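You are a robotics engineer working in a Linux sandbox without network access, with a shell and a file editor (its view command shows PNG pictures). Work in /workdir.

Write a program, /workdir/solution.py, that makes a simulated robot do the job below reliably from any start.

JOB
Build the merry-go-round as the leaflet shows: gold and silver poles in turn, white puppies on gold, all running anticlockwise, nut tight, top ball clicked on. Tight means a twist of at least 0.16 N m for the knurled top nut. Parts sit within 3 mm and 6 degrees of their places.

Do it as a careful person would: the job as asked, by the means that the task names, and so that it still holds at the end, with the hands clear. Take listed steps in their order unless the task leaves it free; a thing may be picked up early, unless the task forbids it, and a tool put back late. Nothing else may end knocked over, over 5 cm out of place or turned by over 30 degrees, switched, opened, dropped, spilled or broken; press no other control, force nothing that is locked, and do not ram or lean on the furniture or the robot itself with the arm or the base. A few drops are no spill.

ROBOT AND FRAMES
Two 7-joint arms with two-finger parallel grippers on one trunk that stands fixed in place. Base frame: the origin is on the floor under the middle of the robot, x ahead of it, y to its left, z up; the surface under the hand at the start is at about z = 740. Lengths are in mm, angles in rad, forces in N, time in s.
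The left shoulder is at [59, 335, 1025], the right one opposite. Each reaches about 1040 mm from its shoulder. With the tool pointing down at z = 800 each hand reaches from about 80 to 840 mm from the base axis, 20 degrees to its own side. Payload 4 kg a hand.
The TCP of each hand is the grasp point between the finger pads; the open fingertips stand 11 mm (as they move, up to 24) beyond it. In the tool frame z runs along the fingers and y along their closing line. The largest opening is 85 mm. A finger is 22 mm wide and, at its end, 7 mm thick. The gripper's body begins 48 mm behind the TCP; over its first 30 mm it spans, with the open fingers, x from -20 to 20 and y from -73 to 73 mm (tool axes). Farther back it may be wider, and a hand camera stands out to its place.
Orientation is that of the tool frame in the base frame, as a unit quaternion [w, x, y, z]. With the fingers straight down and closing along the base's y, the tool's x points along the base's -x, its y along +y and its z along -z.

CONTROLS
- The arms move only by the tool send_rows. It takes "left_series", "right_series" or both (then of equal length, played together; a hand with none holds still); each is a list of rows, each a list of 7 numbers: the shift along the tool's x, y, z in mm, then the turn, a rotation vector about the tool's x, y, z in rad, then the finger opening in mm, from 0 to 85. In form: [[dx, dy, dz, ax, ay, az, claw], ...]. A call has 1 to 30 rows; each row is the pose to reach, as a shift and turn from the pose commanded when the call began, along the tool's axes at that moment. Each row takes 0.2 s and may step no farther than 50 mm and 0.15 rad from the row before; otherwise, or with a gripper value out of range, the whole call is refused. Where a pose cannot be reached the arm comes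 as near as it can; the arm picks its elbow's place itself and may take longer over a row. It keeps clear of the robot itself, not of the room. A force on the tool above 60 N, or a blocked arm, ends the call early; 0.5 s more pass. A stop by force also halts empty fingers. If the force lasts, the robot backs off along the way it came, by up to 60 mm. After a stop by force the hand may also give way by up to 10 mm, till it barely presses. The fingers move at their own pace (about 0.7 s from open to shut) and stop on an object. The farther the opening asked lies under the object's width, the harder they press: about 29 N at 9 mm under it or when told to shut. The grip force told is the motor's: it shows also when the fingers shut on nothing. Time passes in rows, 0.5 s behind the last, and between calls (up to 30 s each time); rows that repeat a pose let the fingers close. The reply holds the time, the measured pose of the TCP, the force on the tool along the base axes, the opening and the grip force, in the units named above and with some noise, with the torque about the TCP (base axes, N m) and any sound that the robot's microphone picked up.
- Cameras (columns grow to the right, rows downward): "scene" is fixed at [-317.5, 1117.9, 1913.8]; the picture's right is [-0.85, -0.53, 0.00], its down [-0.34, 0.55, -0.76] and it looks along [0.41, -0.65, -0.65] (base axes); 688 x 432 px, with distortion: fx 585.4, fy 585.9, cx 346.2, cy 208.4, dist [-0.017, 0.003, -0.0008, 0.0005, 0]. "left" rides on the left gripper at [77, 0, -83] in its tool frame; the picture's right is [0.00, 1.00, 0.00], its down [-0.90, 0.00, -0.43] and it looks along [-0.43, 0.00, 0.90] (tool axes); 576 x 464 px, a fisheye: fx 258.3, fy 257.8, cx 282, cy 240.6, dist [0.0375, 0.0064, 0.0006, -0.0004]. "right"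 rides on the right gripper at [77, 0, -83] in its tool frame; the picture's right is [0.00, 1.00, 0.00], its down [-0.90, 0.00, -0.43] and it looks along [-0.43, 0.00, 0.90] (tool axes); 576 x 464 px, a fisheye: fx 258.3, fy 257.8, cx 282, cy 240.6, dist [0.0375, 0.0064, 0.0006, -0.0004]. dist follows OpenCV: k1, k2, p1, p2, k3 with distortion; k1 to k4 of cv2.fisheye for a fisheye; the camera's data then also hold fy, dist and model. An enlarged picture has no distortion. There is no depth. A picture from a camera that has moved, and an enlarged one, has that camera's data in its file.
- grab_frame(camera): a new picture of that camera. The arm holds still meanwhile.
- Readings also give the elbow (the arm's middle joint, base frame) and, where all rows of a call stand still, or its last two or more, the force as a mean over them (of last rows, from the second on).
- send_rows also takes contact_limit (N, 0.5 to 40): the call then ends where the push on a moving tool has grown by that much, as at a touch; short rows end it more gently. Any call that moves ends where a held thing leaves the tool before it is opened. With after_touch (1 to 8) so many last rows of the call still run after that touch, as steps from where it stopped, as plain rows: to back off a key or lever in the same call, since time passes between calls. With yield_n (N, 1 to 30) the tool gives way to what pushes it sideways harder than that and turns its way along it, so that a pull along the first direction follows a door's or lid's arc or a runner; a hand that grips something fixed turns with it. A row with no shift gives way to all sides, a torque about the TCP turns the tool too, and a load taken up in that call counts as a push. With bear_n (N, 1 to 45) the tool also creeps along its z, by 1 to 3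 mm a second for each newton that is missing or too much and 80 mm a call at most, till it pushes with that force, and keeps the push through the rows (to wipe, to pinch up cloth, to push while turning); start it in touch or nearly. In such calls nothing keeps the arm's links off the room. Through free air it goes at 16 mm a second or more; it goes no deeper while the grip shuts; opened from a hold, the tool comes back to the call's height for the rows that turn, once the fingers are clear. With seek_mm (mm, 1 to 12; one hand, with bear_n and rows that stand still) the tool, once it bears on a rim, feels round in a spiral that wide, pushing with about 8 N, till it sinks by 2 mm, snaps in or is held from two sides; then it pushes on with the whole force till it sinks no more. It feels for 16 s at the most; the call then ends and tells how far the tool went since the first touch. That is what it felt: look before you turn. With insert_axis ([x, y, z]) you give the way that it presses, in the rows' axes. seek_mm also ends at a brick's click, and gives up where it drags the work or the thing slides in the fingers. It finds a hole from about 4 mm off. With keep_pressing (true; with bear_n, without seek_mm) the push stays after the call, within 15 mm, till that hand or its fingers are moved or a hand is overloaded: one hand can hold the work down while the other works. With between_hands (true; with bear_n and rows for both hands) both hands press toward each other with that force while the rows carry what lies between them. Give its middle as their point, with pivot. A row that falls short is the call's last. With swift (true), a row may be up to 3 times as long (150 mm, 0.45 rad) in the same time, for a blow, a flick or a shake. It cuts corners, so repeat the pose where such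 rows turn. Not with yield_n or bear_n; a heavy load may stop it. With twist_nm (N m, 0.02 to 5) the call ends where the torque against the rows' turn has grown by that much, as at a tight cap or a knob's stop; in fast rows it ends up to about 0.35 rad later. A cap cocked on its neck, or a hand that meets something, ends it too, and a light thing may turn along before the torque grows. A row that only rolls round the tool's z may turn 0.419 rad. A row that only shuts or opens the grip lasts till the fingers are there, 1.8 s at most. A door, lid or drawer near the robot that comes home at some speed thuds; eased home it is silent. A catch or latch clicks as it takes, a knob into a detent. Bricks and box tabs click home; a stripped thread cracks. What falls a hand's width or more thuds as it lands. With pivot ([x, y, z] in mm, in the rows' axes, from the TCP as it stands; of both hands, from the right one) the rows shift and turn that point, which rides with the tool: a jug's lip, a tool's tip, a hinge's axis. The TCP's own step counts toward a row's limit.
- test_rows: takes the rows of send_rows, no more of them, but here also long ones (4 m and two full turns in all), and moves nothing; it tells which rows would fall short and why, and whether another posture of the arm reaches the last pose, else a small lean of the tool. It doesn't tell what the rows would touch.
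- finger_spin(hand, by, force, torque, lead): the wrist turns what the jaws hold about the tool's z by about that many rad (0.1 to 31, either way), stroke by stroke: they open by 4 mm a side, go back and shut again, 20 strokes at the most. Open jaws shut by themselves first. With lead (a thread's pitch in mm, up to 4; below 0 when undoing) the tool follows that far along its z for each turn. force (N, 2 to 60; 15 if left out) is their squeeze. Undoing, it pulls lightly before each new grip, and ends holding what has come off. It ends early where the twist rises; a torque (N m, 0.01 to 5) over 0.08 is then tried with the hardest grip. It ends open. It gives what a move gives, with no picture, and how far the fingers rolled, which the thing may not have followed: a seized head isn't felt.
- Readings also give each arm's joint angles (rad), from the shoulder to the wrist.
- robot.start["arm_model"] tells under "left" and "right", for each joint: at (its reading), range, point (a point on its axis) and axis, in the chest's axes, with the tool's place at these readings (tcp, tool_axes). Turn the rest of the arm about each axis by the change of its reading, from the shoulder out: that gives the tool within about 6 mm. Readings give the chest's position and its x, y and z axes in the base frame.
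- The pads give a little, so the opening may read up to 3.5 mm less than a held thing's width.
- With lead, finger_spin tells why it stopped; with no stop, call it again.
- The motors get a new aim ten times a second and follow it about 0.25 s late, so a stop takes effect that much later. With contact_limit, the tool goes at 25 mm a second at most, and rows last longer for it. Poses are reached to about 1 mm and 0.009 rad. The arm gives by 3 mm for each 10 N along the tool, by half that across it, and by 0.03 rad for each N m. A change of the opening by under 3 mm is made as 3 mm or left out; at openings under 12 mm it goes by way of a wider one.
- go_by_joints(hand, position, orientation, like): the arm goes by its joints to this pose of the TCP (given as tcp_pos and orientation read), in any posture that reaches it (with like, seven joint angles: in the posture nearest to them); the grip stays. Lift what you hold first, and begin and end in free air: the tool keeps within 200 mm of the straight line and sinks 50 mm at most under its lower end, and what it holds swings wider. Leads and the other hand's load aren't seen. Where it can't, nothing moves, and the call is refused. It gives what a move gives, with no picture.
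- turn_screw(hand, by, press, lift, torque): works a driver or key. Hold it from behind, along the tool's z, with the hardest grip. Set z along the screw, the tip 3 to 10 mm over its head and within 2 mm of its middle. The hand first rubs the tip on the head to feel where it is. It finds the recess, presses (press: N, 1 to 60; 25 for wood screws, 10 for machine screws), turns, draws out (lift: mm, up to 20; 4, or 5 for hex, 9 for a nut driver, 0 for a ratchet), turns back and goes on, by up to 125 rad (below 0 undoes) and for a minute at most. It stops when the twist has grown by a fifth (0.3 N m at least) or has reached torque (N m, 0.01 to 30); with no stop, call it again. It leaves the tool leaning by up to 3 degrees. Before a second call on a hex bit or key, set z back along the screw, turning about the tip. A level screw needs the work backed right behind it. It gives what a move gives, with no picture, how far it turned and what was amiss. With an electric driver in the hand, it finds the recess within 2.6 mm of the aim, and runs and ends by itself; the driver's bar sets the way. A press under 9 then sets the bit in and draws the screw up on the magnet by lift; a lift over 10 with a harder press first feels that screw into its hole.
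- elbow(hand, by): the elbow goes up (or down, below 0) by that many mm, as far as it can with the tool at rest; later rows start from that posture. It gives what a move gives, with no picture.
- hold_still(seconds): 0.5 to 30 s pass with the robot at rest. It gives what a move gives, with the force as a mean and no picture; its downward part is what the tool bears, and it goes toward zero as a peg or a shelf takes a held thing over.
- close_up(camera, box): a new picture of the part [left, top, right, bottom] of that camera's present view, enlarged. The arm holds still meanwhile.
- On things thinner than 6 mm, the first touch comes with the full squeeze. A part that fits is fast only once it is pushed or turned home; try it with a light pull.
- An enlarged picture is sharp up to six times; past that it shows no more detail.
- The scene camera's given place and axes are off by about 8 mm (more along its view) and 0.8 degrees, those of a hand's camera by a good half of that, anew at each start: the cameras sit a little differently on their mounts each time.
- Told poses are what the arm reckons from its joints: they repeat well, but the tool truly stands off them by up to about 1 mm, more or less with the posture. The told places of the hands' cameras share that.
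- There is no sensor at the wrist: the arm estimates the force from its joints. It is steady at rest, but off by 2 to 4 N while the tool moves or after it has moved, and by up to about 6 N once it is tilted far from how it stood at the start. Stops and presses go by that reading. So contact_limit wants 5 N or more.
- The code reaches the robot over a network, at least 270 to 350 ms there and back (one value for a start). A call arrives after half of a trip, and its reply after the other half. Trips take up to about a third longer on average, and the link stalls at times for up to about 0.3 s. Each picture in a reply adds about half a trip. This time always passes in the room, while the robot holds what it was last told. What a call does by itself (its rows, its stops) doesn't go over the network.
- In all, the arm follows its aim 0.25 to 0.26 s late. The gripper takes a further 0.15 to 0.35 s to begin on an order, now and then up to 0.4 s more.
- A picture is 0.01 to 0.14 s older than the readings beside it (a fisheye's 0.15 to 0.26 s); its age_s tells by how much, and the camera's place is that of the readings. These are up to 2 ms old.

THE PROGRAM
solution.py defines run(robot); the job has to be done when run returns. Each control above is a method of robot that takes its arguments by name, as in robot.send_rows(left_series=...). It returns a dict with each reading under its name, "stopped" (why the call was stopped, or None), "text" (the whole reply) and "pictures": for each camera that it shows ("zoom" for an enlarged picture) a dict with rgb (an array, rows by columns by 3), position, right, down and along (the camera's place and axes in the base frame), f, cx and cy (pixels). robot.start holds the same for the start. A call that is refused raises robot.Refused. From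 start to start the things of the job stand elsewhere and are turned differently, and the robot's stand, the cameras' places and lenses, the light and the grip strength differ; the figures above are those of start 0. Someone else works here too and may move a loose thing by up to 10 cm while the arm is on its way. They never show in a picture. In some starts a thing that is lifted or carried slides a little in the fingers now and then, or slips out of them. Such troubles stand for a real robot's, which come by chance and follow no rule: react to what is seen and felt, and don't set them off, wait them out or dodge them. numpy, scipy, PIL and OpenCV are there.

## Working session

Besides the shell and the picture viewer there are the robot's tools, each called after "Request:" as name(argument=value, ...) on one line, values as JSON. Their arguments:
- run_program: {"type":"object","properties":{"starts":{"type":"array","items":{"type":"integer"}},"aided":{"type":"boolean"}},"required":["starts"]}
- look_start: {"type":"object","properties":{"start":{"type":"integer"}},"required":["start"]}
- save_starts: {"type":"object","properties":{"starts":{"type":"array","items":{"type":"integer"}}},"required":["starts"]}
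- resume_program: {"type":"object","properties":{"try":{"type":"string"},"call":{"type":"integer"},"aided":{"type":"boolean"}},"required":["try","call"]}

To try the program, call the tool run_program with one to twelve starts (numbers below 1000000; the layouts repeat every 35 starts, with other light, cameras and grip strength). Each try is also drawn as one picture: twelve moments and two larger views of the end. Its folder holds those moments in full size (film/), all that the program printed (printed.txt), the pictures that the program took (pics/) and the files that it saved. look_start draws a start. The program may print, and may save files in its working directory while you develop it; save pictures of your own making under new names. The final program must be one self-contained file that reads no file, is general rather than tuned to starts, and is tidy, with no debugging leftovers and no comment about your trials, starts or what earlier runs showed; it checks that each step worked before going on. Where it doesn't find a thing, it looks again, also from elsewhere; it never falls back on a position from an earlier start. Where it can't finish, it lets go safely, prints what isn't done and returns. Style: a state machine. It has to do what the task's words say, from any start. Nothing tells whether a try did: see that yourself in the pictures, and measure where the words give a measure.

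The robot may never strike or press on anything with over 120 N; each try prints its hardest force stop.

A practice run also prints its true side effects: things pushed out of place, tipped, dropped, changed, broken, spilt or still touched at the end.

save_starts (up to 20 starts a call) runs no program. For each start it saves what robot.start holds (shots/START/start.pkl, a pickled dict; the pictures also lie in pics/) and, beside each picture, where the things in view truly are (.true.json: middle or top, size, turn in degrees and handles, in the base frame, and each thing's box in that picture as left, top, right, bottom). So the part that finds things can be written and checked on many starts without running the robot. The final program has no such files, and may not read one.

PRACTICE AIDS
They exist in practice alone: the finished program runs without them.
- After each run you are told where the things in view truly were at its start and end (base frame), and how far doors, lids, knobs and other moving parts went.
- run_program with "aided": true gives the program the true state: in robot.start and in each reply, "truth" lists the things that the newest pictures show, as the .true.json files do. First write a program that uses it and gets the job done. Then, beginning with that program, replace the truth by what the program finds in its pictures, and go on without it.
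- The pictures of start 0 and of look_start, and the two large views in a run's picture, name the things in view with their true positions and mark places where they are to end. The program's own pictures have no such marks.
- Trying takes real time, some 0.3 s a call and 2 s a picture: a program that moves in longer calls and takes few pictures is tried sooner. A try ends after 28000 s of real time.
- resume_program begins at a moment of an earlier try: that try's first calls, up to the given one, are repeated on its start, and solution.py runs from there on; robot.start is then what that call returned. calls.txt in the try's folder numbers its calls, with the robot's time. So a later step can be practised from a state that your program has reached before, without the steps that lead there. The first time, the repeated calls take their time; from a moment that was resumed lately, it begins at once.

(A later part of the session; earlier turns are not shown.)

```bash
cd /workdir/dev/src; cat 30_vision.py 50_hand.py
```

```text
# ---------------------------------------------------------------- seeing

def chroma(rgb):
    """Redness, blueness and brightness, as logarithms."""
    red, green, blue = np.moveaxis(np.log(rgb.astype(np.float32) + 6), -1, 0)
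    return np.stack([red - green, blue - green, green], -1)


def table_colour(rgb):
    """The chroma of the green cutting mat, against which all colours are judged."""
    values = chroma(cv2.blur(rgb, (3, 3))).reshape(-1, 3)
    middle = np.array([-0.32, -0.15])
    for reach in (0.18, 0.1, 0.06):
        middle = np.median(values[np.linalg.norm(values[:, :2] - middle[:2], axis=1) < reach], axis=0)
    return middle


def ramp(values, nothing, full):
    return np.clip((values - nothing) / (full - nothing), 0, 1)


def pixels(picture, local):
    """Where points of the camera's frame lie in its picture."""
    side, depth = local[..., :2], local[..., 2:]
    if picture.get('model') == 'fisheye':
        radius = np.maximum(np.linalg.norm(side, axis=-1, keepdims=True), 1e-6)
        angle = np.arctan2(radius, depth)
        side = side / radius * angle * np.polyval([*picture['dist'][::-1], 1], angle ** 2)
    else:
        side = side / np.maximum(depth, 1e-3)
    return side * [picture['f'], picture.get('fy', picture['f'])] + [picture['cx'], picture['cy']]


def in_frame(picture, local, border=3):
    spot = pixels(picture, local)
    inside = (spot > border) & (spot < np.array(picture['rgb'].shape[1::-1]) - border)
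    return inside.all(-1) & (unit(local)[..., 2] > 0.5)


class View:
    """A picture of a hand's camera, with the pose that the hand had."""

    def __init__(self, picture, hand):
        self.picture, self.hand = picture, hand
        axes = orthonormal(np.column_stack([picture['right'], picture['down'], picture['along']]))
        self.tool = pose(hand.T[:3, 3], axes @ LENS[:3, :3].T)
        self.screens = hand.bodies(self.tool)
        self.blurs = {}

    @property
    def eye(self):
        return carry(self.tool, self.hand.lens[:3, 3])

    def local(self, points):
        return carry(inverse(self.tool @ self.hand.lens), points)

    def grain(self, point):
        """The size of a pixel at this point, in mm."""
        return np.linalg.norm(point - self.eye) / self.picture['f']

    def frames(self, points):
        return in_frame(self.picture, self.local(points))

    def sees(self, points, solids):
        seen = self.frames(points)
        for shape, T in self.screens + solids:
            if seen.any():
                back = inverse(T)
                seen[seen] = ~shape.hides(carry(back, points[seen]), carry(back, self.eye))
        return seen

    def sample(self, image, points):
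        spot = pixels(self.picture, self.local(points)).astype(np.float32)
        return cv2.remap(image, spot[..., 0], spot[..., 1], cv2.INTER_LINEAR, borderMode=cv2.BORDER_REPLICATE)

    def tones(self, blur):
        """The blurred picture on a scale where equal steps stand out equally."""
        blur = round(2 * blur) / 2
        if blur not in self.blurs:
            scale = 120 / np.exp(self.hand.green[2])
            self.blurs[blur] = cv2.GaussianBlur(np.sqrt(self.picture['rgb'].astype(np.float32) * np.float32(scale) + 8), (0, 0), blur)
        return self.blurs[blur]

    def colours(self):
        """For each colour, how well each pixel matches it."""
        rgb = cv2.GaussianBlur(self.picture['rgb'], (0, 0), 0.6 if self.picture['f'] < 400 else 1.2)
        red, blue, light = np.moveaxis((chroma(rgb) - self.hand.green).astype(np.float32), -1, 0)
        return {RED: ramp(red, 0.75, 0.95) * ramp(blue + 0.2 * red, -0.12, 0.05),
                TEAL: ramp(blue - 0.35 * red, 0.06, 0.13) * ramp(red, 0.22, 0.1) * ramp(light, -0.9, -0.6),
                GOLD: np.maximum(ramp(blue + 0.75 * red, -0.05, -0.2) * ramp(blue, -0.25, -0.4),
                                 ramp(blue + 1.5 * red, 0.5, 0.38) * ramp(blue, -0.02, -0.1) * ramp(light, 0.3, 0.45)),
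                WHITE: ramp(red, 0.15, 0.24) * ramp(red, 0.58, 0.47) * ramp(blue, -0.12, -0.02) * ramp(light, 0.1, 0.35),
                BROWN: ramp(red - 0.5 * blue, 0.76, 0.9) * ramp(blue + 0.2 * red, 0.0, -0.1),
                WOOD: ramp(red, 0.36, 0.46) * ramp(red, 0.95, 0.8) * ramp(blue, -0.02, -0.1) * ramp(blue, -0.6, -0.45),
                GREEN: ramp(np.hypot(red, 1.5 * blue), 0.24, 0.14)}

    def unexplained(self, colour, solids):
        """Where the picture shows this colour and none of the known things accounts for it."""
        known = np.zeros(self.picture['rgb'].shape[:2], np.uint8)
        for shape, T in solids:
            own = shape.colours % STRIPED == colour
            if colour == WHITE:
                own |= shape.colours >= STRIPED
            points = carry(T, shape.skin[own, 0])
            points = points[in_frame(self.picture, self.local(points), -20)]
            reach = int(np.clip(shape.radius / 30, 2, 8) / self.grain(T[:3, 3]) + 1.5)
            for spot in pixels(self.picture, self.local(points)).round().astype(int).tolist():
                cv2.circle(known, spot, reach, 1, -1)
        return self.colours[colour] * (1 - known)

    def contour(self, shape, T, solids, most):
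        """The edge points of a shape that this view shows, in the shape's frame."""
        points, across, outer = shape.contour(carry(inverse(T), self.eye), most, lambda points: self.frames(carry(T, points)))
        seen = self.sees(carry(T, points), solids)
        return points[seen], across[seen], outer[seen]

    def edges(self, points, across, reach):
        """How far along `across` the nearest clear edge lies from each point, and how clear it is."""
        grain = self.grain(points.mean(0))
        reach = max(reach, 1.5 * grain)
        steps = np.linspace(-1.5 * reach, 1.5 * reach, 2 * int(min(3 * reach / grain, 40)) + 3)
        blur = max(1.0, (steps[1] - steps[0]) / grain)
        tones = self.sample(self.tones(blur), points[:, None] + steps[:, None] * across[:, None])
        slope = np.linalg.norm(np.gradient(tones, axis=1), axis=2) * blur * grain / (steps[1] - steps[0])
        left, middle, right = slope[:, :-2], slope[:, 1:-1], slope[:, 2:]
        merit = np.where((middle >= left) & (middle > right), np.sqrt(middle) * np.exp(-0.5 * (steps[1:-1] / reach) ** 2), 0)
        best = np.arange(len(points)), merit.argmax(1)
        nudge = (left[best] - right[best]) / (2 * (left[best] - 2 * middle[best] + right[best]) - 1e-9)
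        return (steps[1:-1][best[1]] + np.clip(nudge, -1, 1) * (steps[1] - steps[0]),
                ramp(middle[best], 0.06, 0.3) * (merit[best] > 0))


def likeness(view, shape, T, shifts, solids, pace):
    """How much the view looks like the shape at each of these shifts from T, and how much of it is in view."""
    eye = carry(inverse(T), view.eye)
    inside, colours, share = shape.face(eye, 90, lambda points: view.frames(carry(T, points)))
    seen = view.sees(carry(T, inside), solids)
    share *= seen.sum() / max(len(seen), 1)
    rim, across, outer = view.contour(shape, T, solids, 90) if share > 0.1 else ([], [], [])
    if len(rim) < 12:
        return np.zeros(len(shifts)), 0.0
    inside, colours = carry(T, inside[seen])[None] + shifts[:, None], colours[seen]
    rim, across = carry(T, rim)[None] + shifts[:, None], across @ T[:3, :3].T
    grain = view.grain(T[:3, 3])
    blur = max(1.0, 0.5 * pace / grain)

    def step(way):
        ahead, behind = (view.sample(view.tones(blur), rim + sign * blur * grain * way) for sign in (1, -1))
        return ramp(np.linalg.norm(ahead - behind, axis=-1), 0.1, 1.2)

    sharp = (step(across) - 0.7 * step(np.cross(across, unit(view.eye - T[:3, 3])))).mean(1)
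    tints = [(np.minimum(1, view.sample(view.colours[colour % STRIPED], inside[:, colours == colour]).mean(1)
                         * (2.3 if colour >= STRIPED else 1)), np.sqrt(count))
             for colour, count in Counter(colours).most_common() if colour != PLAIN and count > 2]
    if not tints:
        return 2 * sharp * (1 - view.sample(view.colours[GOLD], inside).mean(1)), share
    tint = np.exp(np.average([np.log(match + 0.03) for match, _ in tints], 0, [weight for _, weight in tints]))
    main = Counter(colours[colours != PLAIN]).most_common(1)[0][0] % STRIPED
    spill = 0.0
    if outer.any():
        spill = view.sample(view.colours[main], rim[:, outer] + (2.5 * grain + 0.6 * pace) * across[outer]).mean(1)
    return tint * (1 - 0.8 * spill) ** 2 * (0.5 + np.maximum(sharp, 0)), share


def scan(views, shape, starts, reach, pace, solids):
    """The likeliest pose among level shifts of the given poses, with its likeness."""
    steps = np.arange(-round(reach / pace), round(reach / pace) + 1) * pace
    shifts = np.array([(x, y, 0.0) for x in steps for y in steps])
    best = (-1.0, starts[0])
    for T in starts:
        scores, shares = zip(*[likeness(view, shape, T, shifts, solids, pace) for view in views])
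        total = np.array(shares) @ np.array(scores) / max(sum(shares), 0.6)
        if total.max() > best[0]:
            best = (float(total.max()), shifted(T, shifts[total.argmax()]))
    return best


def robust_step(rows, gaps, weights, scale, stiffness, pull):
    """The step that closes the gaps best, heeding outliers ever less, against springs to the start."""
    step = np.zeros(rows.shape[1])
    for k in range(8):
        heed = weights / (1 + ((gaps - rows @ step) / (0.15 + 0.3 * scale * 0.7 ** k)) ** 2)
        step = np.linalg.solve(rows.T @ (rows * heed[:, None]) + np.diag(stiffness), rows.T @ (heed * gaps) - stiffness * pull)
    return step


def narrowing(reach, least):
    return [*np.geomspace(max(reach, least), least, 2 + int(3 * np.log(max(reach / least, 1)))), least]


Fit = namedtuple('Fit', 'T quality')
FAIR, GOOD, SURE = 0.5, 0.75, 0.9


def fit(views, shape, T, doubt, solids, reach=2.5, axes=np.eye(3), pivot=None):
    """Lays the shape's edges on those of the pictures.

    `doubt` tells how far T may be off along and about the three axes. The quality is the share of
    edges that were found, in the view that fits worst.
    """
    pivot = shape.middle if pivot is None else pivot
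    stiffness, moved = 1 / np.array([*doubt, 0.2]) ** 2, np.zeros(7)
    for k, scale in enumerate(narrowing(reach, 0.5)):
        if k % 3 == 0:
            contours = [(view, *view.contour(shape, T, solids, 320)[:2]) for view in views]
            contours = [contour for contour in contours if len(contour[1]) > 25]
            if not contours:
                return Fit(T, 0.0)
        centre, rows, gaps, weights, found = carry(T, pivot), [], [], [], []
        for view, points, across in contours:
            points, across = carry(T, points), across @ T[:3, :3].T
            gap, clear = view.edges(points, across, scale)
            grain = view.grain(centre)
            rows.append(np.c_[across @ axes, np.cross(points - centre, across) @ axes, np.ones(len(gap))])
            gaps.append(gap - moved[6])
            weights.append(clear * 25 / (0.1 + grain) ** 2 / max(len(gap), 150))
            found.append(np.mean((clear > 0.1) & (np.abs(gap) < 0.3 + grain)))
        step = robust_step(np.vstack(rows), np.concatenate(gaps), np.concatenate(weights), scale, stiffness, moved)
        moved += step
        swing = turn(axes @ step[3:6], 1)
        T = pose(centre + axes @ step[:3] - swing @ centre, swing) @ T
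    return Fit(T, float(min(found)))


def calibrate(views, shape, T, solids):
    """Corrects the place of the hand's camera from views of one thing from all sides."""
    hand = views[0].hand
    stiffness = 1 / np.array([50, 50, 50, 0.3] + [10] * 3 + [0.03] * 3 + [0.3, 1]) ** 2
    apparent = [fit([view], shape, scan([view], shape, [T], 15, 1.5, solids)[1], [3, 3, 3, 0.01, 0.01, 0.03], solids).T
                for view in views]
    for scale in (1.5, 2, 1.5, 1, 0.7, 0.5, 0.5):
        rows, gaps, weights, found = [], [], [], []
        for view, seeming in zip(views, apparent):
            local, across, _ = view.contour(shape, seeming, solids, 320)
            if len(local) < 40:
                return Fit(T, 0.0)
            points, across = carry(seeming, local), across @ seeming[:3, :3].T
            gap, clear = view.edges(points, across, scale)
            camera, grain = (view.tool @ hand.lens)[:3, :3], view.grain(T[:3, 3])
            rows.append(np.c_[across, np.cross(points - T[:3, 3], across)[:, 2], -across @ camera,
                              -np.cross(points - view.eye, across) @ camera, np.ones(len(gap)), np.full(len(gap), grain)])
            gaps.append(gap + ((points - carry(T, local)) * across).sum(1))
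            weights.append(clear)
            found.append(np.mean((clear > 0.1) & (np.abs(gap) < 0.3 + grain)))
        step = robust_step(np.vstack(rows), np.concatenate(gaps), np.concatenate(weights),
                           scale if apparent[0] is T else 30, stiffness, 0)
        T = pose(T[:3, 3] + step[:3], turn(Z, step[3]) @ T[:3, :3])
        hand.lens = hand.lens @ pose(step[4:7], turn(step[7:10], 1))
        apparent = [T] * len(views)
    return Fit(T, float(min(found)))
# ---------------------------------------------------------------- hands

SWING_ROOM = 22.0


class Stuck(Exception):
    """A step could not be carried out as planned."""


class Scene:
    """What is known of the things on the table."""

    def __init__(self):
        self.things, self.hands, self.table = [], [], None

    def solids(self, but=()):
        return [(thing.shape, thing.T) for thing in self.things if thing.T is not None and thing not in but]

    def riders(self, carrier):
        return [thing for thing in self.things if thing.rides_on(carrier)]

    def within_reach(self, point):
        return any(np.linalg.norm((point - hand.arm.shoulder)[:2]) < 740 for hand in self.hands)

    def inside_table(self, point):
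        return cv2.pointPolygonTest(self.table, (float(point[0]), float(point[1])), True)

    def floor(self, x, y):
        """The height of the table or of the tray at these places."""
        points = np.stack(np.broadcast_arrays(x, y, TABLE), -1)
        on_tray = [(np.abs(carry(inverse(thing.T), points)[..., :2]) < BOARD.half[:2]).all(-1)
                   for thing in self.things if thing.kind in (POLE_TRAY, PUPPY_TRAY) and thing.T is not None]
        return TABLE + TRAY_HEIGHT * np.any([np.zeros(points.shape[:-1], bool), *on_tray], axis=0)

    def spare_places(self, but):
        """Free places on the table, the roomiest and handiest first."""
        taken = np.concatenate([carry(T, shape.skin[::5, 0]) for shape, T in self.solids(but)])[:, :2]
        places = [np.array([x, y, TABLE]) for x in range(240, 680, 20) for y in range(-540, 541, 20)]
        merit = {tuple(place): min(np.linalg.norm(taken - place[:2], axis=1).min(), 2 * self.inside_table(place), 110)
                 - 0.1 * np.hypot(place[0] - 430, abs(place[1]) - 200) for place in places}
        while places:
            best = max(places, key=lambda place: merit[tuple(place)])
            yield best
            places = [place for place in places if np.linalg.norm(place - best) > 70 and merit[tuple(place)] > 20]

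    def clearance(self, points, margins, but=()):
        """The least distance of the points from the table and the things, beyond their margins."""
        least = (points[:, 2] - TABLE - margins).min()
        low, high = points.min(0), points.max(0)
        for shape, T in self.solids(but):
            middle = carry(T, shape.middle)
            if np.linalg.norm(middle - np.clip(middle, low, high)) < shape.radius + 30:
                local = carry(inverse(T), points)
                near = (np.abs(local - shape.middle) < shape.half + 30 + margins[:, None]).all(1)
                if near.any():
                    least = min(least, (shape.distance(local[near]) - margins[near]).min())
        return min(least, 30)


def between(start, end, share):
    swing = rotvec(start[:3, :3].T @ end[:3, :3])
    return pose(start[:3, 3] + share * (end[:3, 3] - start[:3, 3]), start[:3, :3] @ turn(swing, share))


def steps_between(start, end, length, angle):
    return max(1, int(np.ceil(max(np.linalg.norm(end[:3, 3] - start[:3, 3]) / length,
                                  np.linalg.norm(rotvec(start[:3, :3].T @ end[:3, :3])) / angle))))


def raised(T, level):
    return shifted(T, Z * max(0.0, level - T[2, 3]))


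class Hand:
    """One arm with its gripper and camera. It holds `load`, whose pose in the tool frame is `grip`."""

    def __init__(self, robot, side, scene):
        self.robot, self.side, self.scene = robot, side, scene
        start = robot.start
        self.arm = Arm(start['arm_model'][side], pose(start['chest position'], orthonormal(np.transpose(start['chest axes']))))
        self.fisheye = start['pictures'][side]
        self.green = table_colour(self.fisheye['rgb'])
        self.lens, self.claw, self.load, self.grip, self.held_width = LENS, 85.0, None, None, 0.0
        self.lost, self.snapped, self.dice = False, False, np.random.default_rng(0)
        self.read(start)

    def read(self, reply):
        w, x, y, z = reply[self.side + '_orientation']
        self.T = pose(reply[self.side + '_tcp_pos'], Rotation.from_quat([x, y, z, w]).as_matrix())
        self.angles = np.array(reply[self.side + '_joint angles'])
        self.width, self.force = reply[self.side + '_width'], np.array(reply[self.side + '_contact_force'])
        self.snapped |= 'snap' in str(reply.get('heard'))
        if self.load and (self.width < self.held_width - 2.5 or 'left the tool' in (reply['stopped'] or '')):
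            self.lost = True
            raise Stuck(f'the {self.unload().kind.name} slipped out of the fingers')
        return reply

    def unload(self):
        """Takes note that the load is no longer held, and gives it."""
        part, self.load = self.load, None
        part.put(self.T @ self.grip)
        return part

    def row(self, T):
        step = inverse(self.T) @ T
        return [*step[:3, 3].tolist(), *rotvec(step[:3, :3]).tolist(), float(self.claw)]

    def send(self, rows, **options):
        return self.read(self.robot.send_rows(**{self.side + '_series': rows}, **options))

    def glide(self, goal, step=45.0, settle=2, **options):
        """Moves the tool straight to the goal; tells why it stopped short, if it did."""
        while True:
            count = steps_between(self.T, goal, step, 0.14)
            rows = [self.row(between(self.T, goal, k / count)) for k in range(1, count + 1)]
            last = count + settle <= 30
            stopped = self.send(rows + rows[-1:] * settle if last else rows[:25], **options)['stopped']
            if stopped or last:
                return stopped

    def set_claw(self, opening):
        self.claw = float(np.clip(opening, 0, 85))
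        self.send([self.row(self.T)] * 2)

    def open_by(self, gap):
        self.set_claw(max(self.width, 6) + gap)

    def reaches(self, poses):
        return 'short' not in self.robot.test_rows(**{self.side + '_series': [self.row(T) for T in poses]})['text']

    def bodies(self, T):
        held = [(self.load.shape, T @ self.grip)] if self.load else []
        return [(gripper(round(min(self.width, 85))), T)] + held

    def room(self, T, joints=None, but=()):
        """How far the hand, its load and its forearm would be from everything else."""
        points = np.concatenate([carry(place, shape.skin[::3, 0]) for shape, place in self.bodies(T)])
        margins = np.zeros(len(points))
        if joints is not None:
            points = np.concatenate([points, np.linspace(joints[1], joints[2], 12)])
            margins = np.concatenate([margins, np.full(12, 48.0)])
        other = next(hand for hand in self.scene.hands if hand is not self)
        its_joints = other.arm.forward(other.angles)[1]
        limbs = np.concatenate([np.linspace(its_joints[1], its_joints[2], 6), np.linspace(its_joints[2], other.T[:3, 3], 6)])
        apart = np.linalg.norm(points[::10, None] - limbs, axis=2).min() - 110
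        return min(apart, self.scene.clearance(points, margins, but))

    def line_room(self, start, end, but=()):
        count = steps_between(start, end, 12, 0.1)
        return min(self.room(between(start, end, k / count), but=but) for k in range(1, count + 1))

    def swing_is_free(self, first, last):
        count = int(np.abs(last - first).max() / 0.06) + 2
        path = [self.arm.forward(angles) for angles in np.linspace(first, last, count)]
        places = np.array([T[:3, 3] for T, _ in path])
        if (np.linalg.norm(places - np.linspace(places[0], places[-1], count), axis=1).max() > 170
                or places[:, 2].min() < min(places[0, 2], places[-1, 2]) - 40):
            return False
        return all(self.room(T, joints) > SWING_ROOM for T, joints in path)

    def swing(self, goal, angles, splits=2):
        """Goes by the joints to the goal; in halves, if the robot finds no way at one go."""
        x, y, z, w = Rotation.from_matrix(goal[:3, :3]).as_quat().tolist()
        try:
            self.read(self.robot.go_by_joints(hand=self.side, position=goal[:3, 3].tolist(), orientation=[w, x, y, z],
                                              like=angles.tolist()))
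        except self.robot.Refused:
            if not splits:
                raise Stuck(f'the {self.side} arm finds no way') from None
            halfway = (self.angles + angles) / 2
            self.swing(self.arm.forward(halfway)[0], halfway, splits - 1)
            self.swing(goal, angles, splits - 1)

    def rise(self, least, step):
        """Goes straight up by this much or more, till the hand and its load are in the clear."""
        height = least
        while height < 230 and self.room(shifted(self.T, Z * height)) < 9:
            height += 10
        while height > 10 and not np.isfinite(self.arm.posture([shifted(self.T, Z * height)])[1]):
            height -= 10
        if self.glide(shifted(self.T, Z * height), step):
            raise Stuck(f'the {self.side} hand is caught')

    def gates(self, T, then=()):
        """For ever higher levels, a pose over T up to there that the arm can get to from T in a straight line.

        Where the arm is too short for that, the pose is drawn in toward the shoulder.
        """
        least, gate = min(2, self.room(T) - 1), T
        inward = unit((self.arm.shoulder - T[:3, 3]) * [1, 1, 0])
        for level in np.arange(780, 1240, 30):
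            for back in (0, 40, 90) if level > T[2, 3] else ():
                higher = shifted(raised(T, level), back * inward)
                if np.isfinite(self.arm.posture([higher, T, *then])[1]):
                    if self.line_room(T if back else gate, higher) > least:
                        gate = higher
                    break
            yield gate

    def route(self, first, last, detours):
        """Postures that lead freely from the first to the last, straight or by way of one more; or None."""
        if self.swing_is_free(first, last):
            return [last]
        for spread in np.linspace(0.1, 0.5, detours):
            via = (first + last) / 2 + spread * self.dice.normal(size=7) * [1, 1, 0.6, 1, 0.6, 1, 0]
            T, joints = self.arm.forward(via)
            if ((via > self.arm.low + 0.15) & (via < self.arm.high - 0.15)).all() and T[2, 2] < -0.5 and joints[1, 2] > 1080:
                if self.room(T, joints) > 28 and self.swing_is_free(first, via) and self.swing_is_free(via, last):
                    return [via, last]
        return None

    def travel(self, goal, then=()):
        """Takes the tool through free air to the goal, in a posture from which it can go on to `then`."""
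        angles, strain = self.arm.posture([goal, *then], self.angles)
        if not np.isfinite(strain):
            raise Stuck(f'the {self.side} arm does not reach there')
        margin = min(10, self.room(self.T) - 1, self.room(goal) - 1)
        if (np.abs(angles - self.angles).max() < 0.8 and self.line_room(self.T, goal) > margin
                and self.reaches([goal, *then])):
            return self.arrive(goal)
        tried = None
        for detours in (0, 25):
            for start, end in zip(self.gates(self.T), self.gates(goal, then)):
                if tried == (start[2, 3], end[2, 3]) or min(self.room(start), self.room(end)) < SWING_ROOM:
                    continue
                tried = start[2, 3], end[2, 3]
                last = self.arm.posture([end, goal, *then], self.angles)[0]
                first = self.arm.nearest(start, self.angles)
                if first is None or not self.route(first, last, detours):
                    continue
                if start[2, 3] > self.T[2, 3]:
                    self.glide(start, settle=0)
                route = self.route(self.angles, last, 4 * detours)
                if route:
                    for via in route[:-1]:
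                        self.swing(self.arm.forward(via)[0], via)
                    self.swing(end, last)
                    return self.arrive(goal)
        raise Stuck(f'the {self.side} arm has no free way')

    def arrive(self, goal):
        stopped = self.glide(goal)
        if stopped or np.linalg.norm(self.T[:3, 3] - goal[:3, 3]) > 4:
            raise Stuck(f'the {self.side} arm did not arrive: {stopped}')

    def survey(self):
        return View(self.robot.grab_frame(camera=self.side)['pictures'][self.side], self)

    def look(self, point, radius):
        """An enlarged picture of the ball of this radius round the point."""
        local = carry(inverse(self.T @ self.lens), point)
        size = np.array(self.fisheye['rgb'].shape[1::-1])
        half = np.clip(self.fisheye['f'] * radius / np.linalg.norm(local), 48, 200)
        middle = np.clip(pixels(self.fisheye, local), half, size - half)
        box = np.round([*(middle - half), *(middle + half)]).astype(int).tolist()
        return View(self.robot.close_up(camera=self.side, box=box)['pictures']['zoom'], self)
```

```bash
cd /workdir/dev/src; cat 55_find.py 60_plan.py
```

```text
# ---------------------------------------------------------------- finding

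def grid(pace):
    return np.meshgrid(np.arange(100, 1000, pace), np.arange(-700, 700, pace), indexing='ij')


def best_views(views, point, count):
    """The views that look down on the point most steeply."""
    usable = [view for view in views if view.sees(point[None], [])[0]]
    return sorted(usable, key=lambda view: np.linalg.norm((view.eye - point)[:2]))[:count]


def mosaic(views, points, colour, solids):
    """How much of a colour the views agree to see at these points, apart from that of known things."""
    votes, looks = np.zeros(points.shape[:-1]), np.full(points.shape[:-1], 0.02)
    for view in views:
        heed = view.frames(points) * unit(view.eye - points)[..., 2] ** 8
        votes += heed * view.sample(view.unexplained(colour, solids), points)
        looks += heed
    return votes / looks


def table_outline(views):
    """The corners of the rectangle that the green mat fills."""
    x, y = grid(8)
    green = mosaic(views, np.stack([x, y, np.full(x.shape, TABLE)], -1), GREEN, []) > 0.6
    green = cv2.morphologyEx(green.astype(np.uint8), cv2.MORPH_OPEN, np.ones((3, 3))) > 0
    return cv2.boxPoints(cv2.minAreaRect(np.float32(np.c_[x[green], y[green]])))


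def blobs(views, kind, scene, solids, level):
    """Places on the table where the kind's colour stands out in a patch of about its size, the clearest first."""
    size = np.sort(kind.shape.half)[1]
    pace = np.clip(size / 4, 3, 12)
    x, y = grid(pace)
    floor = scene.floor(x, y) if level is None else np.full(x.shape, level)
    points = np.stack([x, y, floor + min(kind.shape.middle[2] + kind.shape.half[2], 25)], -1)
    seen = mosaic(views, points, kind.colour, solids)
    patch = cv2.GaussianBlur(seen, (0, 0), 0.5 * size / pace) - 0.8 * cv2.GaussianBlur(seen, (0, 0), 1.3 * size / pace)
    peaks = (patch == cv2.dilate(patch, np.ones((5, 5)))) & (patch > 0.03)
    peaks = [(height, place) for height, place in zip(patch[peaks], points[peaks])
             if scene.inside_table(place) > 0 and (size > 50 or scene.within_reach(place))]
    peaks.sort(key=lambda peak: -peak[0])
    return [place for height, place in peaks[:8 if size < 50 else 3] if height > 0.25 * peaks[0][0]]


def resting(kind, scene, place, level=None):
    """The poses in which a thing of this kind may rest with its middle over the place."""
    size = np.sort(kind.shape.half)[1]
    round_about = place + min(size, 20) * np.array([0 * X, X, -X, Y, -Y])
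    floors = np.unique(scene.floor(*round_about.T[:2])) if level is None else [level]
    return [shifted(rest, [*(place - carry(rest, kind.shape.middle))[:2], floor]) for rest in kind.rests for floor in floors]


def sightings(views, thing, scene, level=None):
    """Poses in which the thing may lie, on this level if it is known, the likeliest first with their likeness."""
    shape, solids = thing.shape, scene.solids(scene.riders(thing))
    size = np.sort(shape.half)[1]
    pace, found = np.clip(size / 8, 2, 8), []
    for place in blobs(views, thing.kind, scene, solids, level):
        near = best_views(views, place, 3 if size < 50 else 5)
        if near:
            start = scan(near, shape, resting(thing.kind, scene, place, level), max(0.7 * size, 12), pace, solids)[1]
            T, quality = fit(near, shape, start, [5, 5, 3, 0.005, 0.005, 0.1], solids, 1.5 * pace)
            T = raised(T, start[2, 3])
            if size > 50 or scene.clearance(carry(T, shape.skin[:, 0]), np.zeros(len(shape.skin)), [thing]) > -9:
                found.append((scan(near, shape, [T], 2, 2, solids)[0] * (0.5 + 0.5 * quality), T))
    return sorted(found, key=lambda sighting: -sighting[0])


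def whereabouts(views, thing, scene, level=None):
    """The likeliest pose of a thing by pictures from high above; the pose known so far is kept if it will do."""
    def trust(likeness, T):
        return likeness * 0.4 ** sum(np.linalg.norm((carry(T, thing.shape.middle) - miss)[:2]) < 15 for miss in thing.misses)

    options = []
    if thing.T is not None:
        near = best_views(views, thing.middle, 3)
        likeness = scan(near, thing.shape, [thing.T], 2, 2, scene.solids(scene.riders(thing)))[0] if near else 1.0
        if likeness > 0.25 and not thing.misses:
            return thing.T
        options.append((trust(1.5 * likeness + 0.08, thing.T), thing.T))
    options += [(trust(likeness, T), T) for likeness, T in sightings(views, thing, scene, level) if likeness > 0.04]
    return max(options, key=lambda option: option[0])[1] if options else None


def about(T, point, R):
    """The pose T, turned by R about a point of its own frame."""
    centre = carry(T, point)
    return pose(centre - R @ centre, R) @ T


def best_of(fits):
    return max(fits, key=lambda found: found.quality)


def measured(views, thing, scene):
    """The pose of a loose thing from close views; it is first sought as it lay, then in any pose near there."""
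    shape, solids = thing.shape, scene.solids(scene.riders(thing))

    def rated(T, lean, reach):
        T, quality = fit(views, shape, T, [3, 3, 3, lean, lean, 0.1], solids, reach)
        return Fit(T, quality * float(ramp(scan(views, shape, [T], 1, 1, solids)[0], 0.05, 0.2)))

    def settled(start):
        free = rated(rated(start, 0.001, 3).T, 0.15, 2.5)
        slope = angle_between(free.T[:3, 2], Z)
        rest = min((angle_between(rest[:3, 2], Z) for rest in thing.kind.rests), key=lambda angle: abs(angle - slope))
        if abs(rest - slope) > 0.12 or thing.kind in (GOLD_POLE, SILVER_POLE):
            return free
        level = rated(about(free.T, shape.middle, turn(unit(np.cross(Z, free.T[:3, 2])), rest - slope)), 0.001, 1.5)
        return level if level.quality > free.quality - 0.05 else free

    best = settled(thing.T)
    if best.quality < SURE:
        turns = [about(thing.T, shape.middle, turn(Z, angle)) for angle in (0, 0.12, -0.12, np.pi)]
        best = best_of([best] + [settled(scan(views, shape, starts, 6, 1, solids)[1]) for starts in (turns[:1], turns[1:])])
    if best.quality < GOOD + 0.05:
        starts = resting(thing.kind, scene, thing.middle)
        starts += [about(shifted(starts[0], 8 * Z), shape.middle, turn(flat(angle), lean))
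                   for angle in np.arange(8) * np.pi / 4 for lean in (0.2, 0.45)]
        ranked = sorted((scan(views, shape, [T], 16, 2, solids) for T in starts), key=lambda found: -found[0])
        best = best_of([best] + [settled(T) for _, T in ranked[:5]])
    return best


def located(views, shape, starts, reach, doubt, solids, **options):
    """The pose of a part of the merry-go-round, which lies near one of the starts, most likely the first."""
    return best_of(fit(views, shape, T, doubt, solids, 3, **options)
                   for T in (starts[0], scan(views, shape, starts, reach, 1, solids)[1]))


def leanings(upright):
    """Poses that a pole may have within the play of its socket, the upright one first."""
    return [upright] + [about(upright, 5 * Z, turn(upright[:3, :3] @ [a, b, 0], 0.03))
                        for a, b in itertools.product(range(-2, 3), repeat=2) if a or b]


def in_fingers(view, shape, grip, pivot, solids):
    """The pose of a held part, which may have slid down and swung between the pads."""
    axes, expected = view.tool[:3, :3], view.tool @ grip

    def settled(sag, swing, loose):
        start = about(shifted(expected, -sag * Z), pivot, turn(axes[:, 1], swing))
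        return fit([view], shape, start, [0.6 * loose, 0.8, 0.6 * loose, 0.01, 0.015 * loose, 0.01], solids, 1 + loose / 2, axes, pivot)

    best = settled(0, 0, 1)
    slid = [settled(sag, swing, 3) for sag in (0, 3, 6, 9) for swing in ((0,) if best.quality > GOOD else (0, 0.07, -0.07, 0.16, -0.16))]
    return best_of([best] + [Fit(T, quality - 0.04) for T, quality in slid])
# ---------------------------------------------------------------- planning

HOVER = 11.0
Pick = namedtuple('Pick', 'hand style flip grip tool opening cost')


def upward(T, height):
    """Poses from T up to this height over it, closer together at first."""
    return [shifted(T, Z * h) for h in (0, 5, 12, 22, 36, 60, 100, 150) if h < height] + [shifted(T, Z * height)]


@functools.cache
def guarded(opening):
    """The surface points of the fingers and of the rest of the hand, with the distance that each is to keep."""
    points = gripper(opening).skin[:, 0]
    behind = fingertip(opening) - points[:, 2]
    margins = np.interp(behind, [0, 4, 12, 30, 120], [-0.7, 1, 1, 2, 6])
    return [(points[part], margins[part]) for part in (behind < 40, behind >= 40)]


def crowding(scene, opening, poses, but=(), slack=0.0):
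    """A cost that grows as the gripper comes nearer to things along these poses; infinite if too near."""
    rooms = []
    for T in poses:
        rooms.append([scene.clearance(carry(T, points), margins, but) for points, margins in guarded(round(opening))])
        if min(rooms[-1]) < -slack:
            return np.inf
    fingers, body = np.transpose(rooms)
    return 2.5 * np.exp(-fingers[1:].min(initial=30) / 2) + 2 * np.exp(-body.min() / 5)


def approach_height(thing):
    return 2 * min(thing.shape.radius, 25) + 5


def pick_cost(scene, thing, style, tool):
    """The best opening for taking the thing with the tool at this pose, and what its narrowness costs."""
    if not np.isfinite(crowding(scene, style.width, [tool], [thing])):
        return np.inf, None
    for extra, cost in ((14, 0), (10, 0.3), (6, 1.0)):
        cost += crowding(scene, style.width + extra, upward(tool, approach_height(thing)))
        if np.isfinite(cost):
            return cost, style.width + extra
    return np.inf, None


def place_cost(scene, thing, width, tool, entry, slack):
    """The best opening for letting go with the tool at this pose, and what its narrowness costs."""
    path = upward(tool, entry + HOVER)
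    down = crowding(scene, width, path, [thing], slack)
    for extra, cost in ((10, 0), (6, 0.5)) if np.isfinite(down) else ():
        cost += max(down, crowding(scene, width + extra, path, [thing], slack))
        if np.isfinite(cost):
            return cost, width + extra
    return np.inf, None


def strain(hand, tool, height):
    return hand.arm.posture([shifted(tool, Z * height), tool], hand.angles)[1]


def cheapest(options, cost_of):
    """The best of options that each start with a lower bound of their cost; cost_of gives the rest of it."""
    best = (np.inf, None, None)
    for bound, *option in sorted(options, key=lambda option: option[0]):
        if bound >= best[0] - 0.2 or not np.isfinite(bound):
            break
        cost, detail = cost_of(*option)
        if bound + cost < best[0]:
            best = (bound + cost, option, detail)
    return best


Place = namedtuple('Place', 'seat opening cost')


def plan_place(hand, thing, width, grip, seat, entry):
    """The best way for the hand to put a part that it holds so into its seat, or None."""
    options = []
    for turned in (seat @ spin for spin in thing.kind.seatings):
        tool = turned @ inverse(grip)
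        options.append((strain(hand, tool, entry + HOVER + 15), turned, tool))
    cost, option, opening = cheapest(options, lambda _, tool: place_cost(hand.scene, thing, width, tool, entry, 1.2 * bool(hand.load)))
    return Place(option[0], opening, cost) if option else None


def plan_pick(hands, thing, grips, then=lambda *_: 0.0):
    """The best way to take the thing; `then` gives the cost of going on with a hand, style and grip."""
    options = []
    for hand, style, flip, side in itertools.product(hands, grips, thing.kind.flips, thing.kind.sides):
        tool = thing.T @ flip @ side @ inverse(style.grip)
        if tool[2, 2] < -0.45:
            reach = -hand.arm.side * tool[1, 3] / 250
            options.append((style.cost + reach + 3 * abs(tool[2, 1]) + strain(hand, tool, approach_height(thing)), hand, style, flip, side, tool))
    onward = {}

    def cost_of(hand, style, flip, side, tool):
        key = hand, id(style), id(side) if len(thing.kind.seatings) < len(thing.kind.sides) else None
        if key not in onward:
            onward[key] = then(hand, style, style.grip @ inverse(side))
        if not np.isfinite(onward[key]):
            return np.inf, None
        cost, opening = pick_cost(hand.scene, thing, style, tool)
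        return cost + onward[key], opening

    cost, option, opening = cheapest(options, cost_of)
    if not option:
        return None
    hand, style, flip, side, tool = option
    return Pick(hand, style, flip, style.grip @ inverse(side), tool, opening, cost)


def viewpoint(point, R, distance, sideways, downward):
    """The tool pose at which the camera sees the point in a given part of its picture."""
    sight = R @ LENS[:3, :3] @ unit([np.tan(sideways), np.tan(downward), 1])
    return pose(point - distance * sight - R @ LENS[:3, 3], R)


def plan_views(hand, shape, T, focus, radius, R, but):
    """Two tool poses with this orientation that show the shape round the focus from well apart, or None."""
    scene, point, nearest = hand.scene, carry(T, focus), max(155, 3 * radius)
    solids, options = scene.solids(but), []
    for scale, sideways, downward in itertools.product((1, 1.3, 1.7), (-0.5, 0, 0.5), (-0.6, -0.3, 0, 0.2)):
        tool = viewpoint(point, R, scale * nearest, sideways, downward)
        eye = carry(tool, LENS[:3, 3])
        if unit(eye - point)[2] < 0.3 or hand.arm.posture([tool])[1] > 2.5 or hand.room(tool) < 27:
            continue
        edges = carry(T, shape.contour(carry(inverse(T), eye), 60, lambda p: np.linalg.norm(p - focus, axis=1) < radius)[0])
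        seen = np.ones(len(edges), bool)
        for body, place in hand.bodies(tool) + solids:
            seen[seen] = ~body.hides(carry(inverse(place), edges[seen]), carry(inverse(place), eye))
        if len(edges) and seen.mean() > 0.4:
            options.append((seen.mean() ** 2 / scale, eye - point, tool))
    pairs = [(a[0] * b[0] * np.sin(min(angle_between(a[1], b[1]), 0.95)) ** 2, a[2], b[2])
             for a, b in itertools.combinations(options, 2) if angle_between(a[1], b[1]) > 0.45]
    if not pairs:
        return None
    return sorted(max(pairs, key=lambda pair: pair[0])[1:], key=lambda tool: np.linalg.norm(tool[:3, 3] - hand.T[:3, 3]))
```

```bash
cd /workdir/dev/src; sed -n 1,300p 70_job.py
```

```text
# ---------------------------------------------------------------- the job

Step = namedtuple('Step', 'state part carrier seat entry', defaults=[0.0])
PATIENCE, PITCH = 9, 1.25
TWISTS = [(16, 0.25)] * 3 + [(4, 0.25)] + [(6, 0.19)] * 2
LOOKOUTS = [(np.pi, 0.35, [(520, 390), (520, 130), (270, 130), (270, 390)]),
            (2.2, 0.2, [(560, 270), (420, 520), (400, 270), (420, 0), (220, 260)]),
            (4.1, 0.2, [(540, 450), (540, 60), (330, -30), (330, 230), (260, 480)])]


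class Job:
    """The state machine. Each state is a method that returns the next state.

    survey -> calibrate -> take_stock -> next_step, which starts one of these until it comes to finish:
        choose -> aim -> inspect -> grasp -> insert -> release -> check -> done   (to build a part in)
        review <-> straighten, then done                                          (before the canopy)
        screw -> check -> done                                                    (the nut)
        click -> check -> done                                                    (the ball)
    A state that gets stuck leads to recover -> search, and in the end to give_up.
    """

    def __init__(self, robot):
        self.robot, self.scene = robot, Scene()
        self.scene.hands = self.hands = [Hand(robot, side, self.scene) for side in ('left', 'right')]
        self.leaflet, self.pole_tray, self.puppy_tray, self.base, self.turntable, self.canopy, self.ring = self.large = [
            Thing(kind) for kind in (LEAFLET, POLE_TRAY, PUPPY_TRAY, BASE, TURNTABLE, CANOPY, RING)]
        drum, spacer, ball, nut, bead = self.small = [Thing(kind) for kind in (DRUM, SPACER, BALL, NUT, BEAD)]
        self.poles = [Thing(kind) for kind in (GOLD_POLE, SILVER_POLE) * 3]
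        self.puppies = [Thing(kind) for kind in (WHITE_PUPPY, BROWN_PUPPY) * 3]
        self.scene.things = self.large + self.small + self.poles + self.puppies

        def on_rod(part, height, state=self.choose):
            return Step(state, part, self.base, pose(height * Z), ROD_TOP - height)

        poles = [Step(self.choose, pole, self.turntable, socket, 14) for pole, socket in zip(self.poles, SOCKETS)]
        puppies = [Step(self.choose, puppy, pole, pose((collar - 7) * Z, turn(Z, np.pi / 2)), POLE_TOP - collar)
                   for puppy, pole, collar in zip(self.puppies, self.poles, (46, 26) * 3)]
        self.steps = [on_rod(self.ring, 24), on_rod(self.turntable, 33), on_rod(drum, 60), on_rod(spacer, 104),
                      *poles, *puppies[::2], *puppies[1::2], on_rod(self.turntable, 33, self.review),
                      on_rod(self.canopy, 128), on_rod(bead, 176), on_rod(nut, 201), on_rod(nut, 192.5, self.screw),
                      on_rod(ball, 206.5), on_rod(ball, 205, self.click)]
        self.hand, self.uncalibrated, self.views, self.crooked = self.hands[0], list(self.hands), [], []
        self.pick = self.place = self.origin = self.leaning = None
        self.setbacks = self.passes = self.rounds = 0

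    @property
    def step(self):
        return self.steps[0]

    @property
    def part(self):
        return self.step.part

    @property
    def seat(self):
        return self.step.carrier.T @ self.step.seat if self.step.carrier else self.step.seat

    @property
    def demand(self):
        """The quality that a fit must have; it is eased as long as a step keeps failing."""
        return max(FAIR, GOOD - 0.04 * self.setbacks)

    def run(self):
        state = self.survey
        while state:
            state = self.enter(state)

    def enter(self, state):
        try:
            return state()
        except (Stuck, self.robot.Refused) as trouble:
            print(f'{state.__name__}: {trouble}')
            if state in (self.give_up, self.finish):
                return None
            self.setbacks += 1
            return self.recover if self.setbacks < PATIENCE else self.give_up

    # -- helpers

    def park(self, hand):
        if hand.arm.side * hand.T[1, 3] < 380 or hand.T[2, 3] < 980:
            x, z, R = (450, 1000, hand.T[:3, :3]) if hand.load else (300, 1085, tool_axes(0))
            poses = [pose([x, hand.arm.side * 460, z], turn(Z, yaw) @ R) for yaw in np.arange(24) * np.pi / 12]
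            postures = [hand.arm.posture([T], hand.angles) for T in poses]
            hand.travel(poses[np.argmin([np.abs(angles - hand.angles).max() + 0.3 * effort for angles, effort in postures])])

    def use(self, hand):
        """Makes this the working hand, with the other one out of its way."""
        self.park(self.hands[hand is self.hands[0]])
        self.hand = hand

    def look_round(self):
        """Pictures of the table from high above, taken by the empty hands, each time from other places."""
        yaw, tilt, places = LOOKOUTS[self.rounds % len(LOOKOUTS)]
        self.rounds, self.views = self.rounds + 1, []
        free = [hand for hand in self.hands if not hand.load]
        for hand in free:
            self.use(hand)
            for x, y in places + [(480, -90), (300, -110)] * (len(free) == 1):
                T = pose([x, hand.arm.side * y, 1085], tool_axes(yaw, tilt))
                if np.isfinite(hand.arm.posture([T])[1]) and hand.room(T) > SWING_ROOM:
                    hand.travel(T)
                    self.views.append(hand.survey())

    def two_views(self, shape, T, focus, radius, tool, but):
        """Close pictures from two sides, taken with the tool turned as it will work if that can be."""
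        hand = self.hand
        yaw = heading(tool[:3, 1]) - np.pi / 2
        swings = np.roll([0, 0.8, -0.8, 1.6, -1.6, 2.4, -2.4, np.pi], -(self.setbacks // 2))
        others = [turn(Z, swing) @ tool[:3, :3] if hand.load else tool_axes(yaw + swing, tilt) for swing in swings for tilt in (0, -0.4)]
        for R in [tool[:3, :3]] * (self.setbacks < 2) + others:
            poses = plan_views(hand, shape, T, focus, radius, R, but)
            if poses:
                views = []
                for at in poses:
                    hand.travel(at, [tool] if np.isfinite(hand.arm.posture([at, tool])[1]) else [])
                    views.append(hand.look(carry(T, focus), radius))
                return views
        raise Stuck('there is no clear view')

    def views_of(self, part, tool):
        return self.two_views(part.shape, part.T, part.shape.middle, part.shape.radius + 10, tool, [part])

    @staticmethod
    def missed(thing):
        thing.misses.append(thing.middle)
        return Stuck(f'the {thing.kind.name} is not where it was')

    # -- getting to know the table

    def survey(self):
        for hand in self.hands:
            hand.glide(raised(hand.T, 1085), settle=0)
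        self.look_round()
        self.scene.table = table_outline(self.views)
        for thing in self.large:
            level = TABLE if thing in self.large[:4] else None
            side = {self.pole_tray: -1, self.puppy_tray: 1}.get(thing, 0)
            found = [T for likeness, T in sightings(self.views, thing, self.scene, level) if likeness > 0.1 and side * T[1, 3] >= 0]
            if found:
                thing.put(found[0])
        for thing in self.large:
            if thing.T is None:
                raise Stuck(f'the {thing.kind.name} is not to be seen')
        return self.calibrate

    def calibrate(self):
        hand = self.uncalibrated[-1]
        self.use(hand)
        thing = max((self.ring, self.turntable), key=lambda thing: hand.arm.side * thing.T[1, 3])
        point, poses = thing.middle, []
        sights = itertools.cycle([(0.3, 300, -0.35, -0.1), (-0.25, 330, 0.35, -0.5), (0.0, 390, 0, 0.1), (0.45, 310, 0.3, 0.0)])
        for yaw in np.arange(8) * np.pi / 4 + 0.3 * self.setbacks:
            for tilt, *sight in itertools.islice(sights, 4):
                T = viewpoint(point, tool_axes(yaw, tilt), *sight)
                angles, effort = hand.arm.posture([T])
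                if effort < 2.5 and T[2, 3] > 900 and hand.room(T) > 29:
                    poses.append((angles[6], T))
                    break
        views = []
        for _, T in sorted(poses, key=lambda entry: entry[0]):
            hand.travel(T)
            views.append(hand.look(point, thing.shape.radius + 16))
        T, quality = calibrate(views, thing.shape, thing.T, self.scene.solids([thing]))
        if quality < FAIR:
            hand.lens = LENS
            raise Stuck(f'the {hand.side} camera could not be calibrated')
        thing.put(T)
        self.uncalibrated.pop()
        return self.calibrate if self.uncalibrated else self.take_stock

    def take_stock(self):
        for thing in self.large[:-1]:
            near = best_views(self.views, thing.middle, 5)
            thing.put(fit(near, thing.shape, thing.T, [5, 5, 2, 0.002, 0.002, 0.05], self.scene.solids([thing]), 8).T)
        for tray, holders, parts in ((self.pole_tray, POLE_HOLDERS, self.poles), (self.puppy_tray, CRADLES, self.puppies)):
            for part, holder in zip(parts, holders):
                part.put(tray.T @ holder, tray)
        self.sort_by_colour()
        for thing in self.small:
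            thing.put(whereabouts(self.views, thing, self.scene))
        self.setbacks = 0
        return self.next_step

    def sort_by_colour(self):
        """Tells gold from silver and white from brown among the parts that wait on their trays."""
        for tray, parts in ((self.pole_tray, self.poles), (self.puppy_tray, self.puppies)):
            waiting = [part for part in parts[::2] + parts[1::2] if part.carrier is tray]
            seen = [(best_views(self.views, part.middle, 3), part.T) for part in waiting]
            if all(views for views, _ in seen):
                seen.sort(key=lambda entry: -scan(entry[0], parts[0].shape, [entry[1]], 3, 1, self.scene.solids(parts))[0])
                for part, (_, T) in zip(waiting, seen):
                    part.shift_to(T)

    # -- building a part in

    def next_step(self):
        if self.steps and not self.step.carrier:
            self.steps.pop(0)
        return self.step.state if self.steps else self.finish

    def plan(self, hands, step):
        def placing(hand, style, grip):
            seat = step.carrier.T @ step.seat if step.carrier else step.seat
            place = plan_place(hand, step.part, style.width, grip, seat, step.entry)
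            return place.cost if place else np.inf
        return plan_pick(hands, step.part, step.part.kind.grips, placing)

    def asides(self, rests):
        """Steps that set the part down at free places of the table in some of these rest poses."""
        part = self.part
        for place in itertools.islice(self.scene.spare_places([part]), 5):
            for k in thin_out(len(rests), 5):
                yield Step(self.choose, part, None, shifted(rests[k], place - [*carry(rests[k], part.shape.middle)[:2], 0]))

    def detour(self):
        """A step that sets the part down where it can be taken anew as its seat needs, or else where it has room."""
        part = self.part
        origin, carrier = part.T, part.carrier
        for aside in self.asides([rest for rest in part.kind.rests if (rest[2, 2] > 0.9) != (part in self.poles)]):
            part.put(aside.seat)
            onward = self.plan(self.hands, self.step)
            part.put(origin, carrier)
            if onward and self.plan(self.hands, aside):
                return aside
        nearest = max(rest[2, :3] @ origin[2, :3] for rest in part.kind.rests)
        for aside in self.asides([rest for rest in part.kind.rests if rest[2, :3] @ origin[2, :3] > nearest - 0.01]):
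            if self.plan(self.hands, aside):
                return aside
        raise Stuck(f'the {part.kind.name} cannot be gripped')

    def choose(self):
        if self.part.T is None:
            raise Stuck(f'the {self.part.kind.name} is not to be seen')
        self.passes += 1
        if self.passes > 2 * PATIENCE:
            return self.give_up
        self.pick = self.plan(self.hands, self.step)
        if not self.pick:
            self.steps.insert(0, self.detour())
            self.pick = self.plan(self.hands, self.step)
        return self.aim

    def aim(self):
        """Measures where the part is to go."""
        self.use(self.pick.hand)
        hand, step, carrier = self.hand, self.step, self.step.carrier
        grip = hand.grip if hand.load else self.pick.grip
        place = plan_place(hand, self.part, self.pick.style.width, grip, self.seat, step.entry)
        tool = shifted(place.seat @ inverse(grip), Z * (step.entry + HOVER)) if place else hand.T
        if carrier is self.base:
            self.measure_rod(self.two_views(ROD_TIP, carrier.T, (ROD_TOP - 10) * Z, 26, tool, [carrier]))
        elif carrier is self.turntable:
            self.measure_turntable(self.two_views(carrier.shape, carrier.T, step.seat[:3, 3] + 10 * Z, 35, tool, [carrier]))
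        elif carrier:
            views = self.views_of(carrier, tool)
            self.measure_turntable(views)
            self.leaning, quality = self.on_turntable(views, carrier)
            if quality < self.demand:
                raise Stuck(f'the {carrier.kind.name} does not stand in its socket')
        return self.insert if hand.load else self.inspect

    def measure_rod(self, views):
        T, quality = located(views, ROD_TIP, [self.base.T], 5, [2, 2, 2, 0.001, 0.001, 0.001], self.scene.solids([self.base]))
        if quality < self.demand:
            raise self.missed(self.base)
        self.base.put(T)
        self.base.misses.clear()

    def measure_turntable(self, views):
        table = self.turntable
        starts = [table.T @ pose(R=turn(Z, angle)) for angle in sorted(np.radians(np.arange(-28, 29, 2)), key=abs)]
        T, quality = located(views, table.shape, starts, 2, [1.5, 1.5, 1.5, 0.01, 0.01, 0.05], self.scene.solids([table]))
        if quality < self.demand - 0.1:
            raise self.missed(table)
        table.shift_to(T)
        table.misses.clear()

    def on_turntable(self, views, part, rise=0.7):
        """The fit of a built-in pole or puppy, which may lean and turn within the play of the socket."""
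        pole = part if part in self.poles else part.carrier
        offset = inverse(pole.T) @ part.T
        return located(views, part.shape, [T @ offset for T in leanings(pole.T)], 0, [0.4, 0.4, rise, 0.04, 0.04, 0.003 if part is pole else 0.06],
                       self.scene.solids([part]), pivot=carry(inverse(offset), 5 * Z))

    def inspect(self):
        """Measures where the part lies."""
        part = self.part
        T, quality = measured(self.views_of(part, self.pick.tool), part, self.scene)
        if quality < self.demand:
            raise self.missed(part)
        part.shift_to(T)
        part.misses.clear()
        if self.step.carrier and self.is_seated(T):
            return self.done
        self.pick = self.plan([self.hand], self.step)
        return self.grasp if self.pick else self.next_step

    def grasp(self):
        hand, part, (_, style, flip, _, tool, opening, _) = self.hand, self.part, self.pick
```

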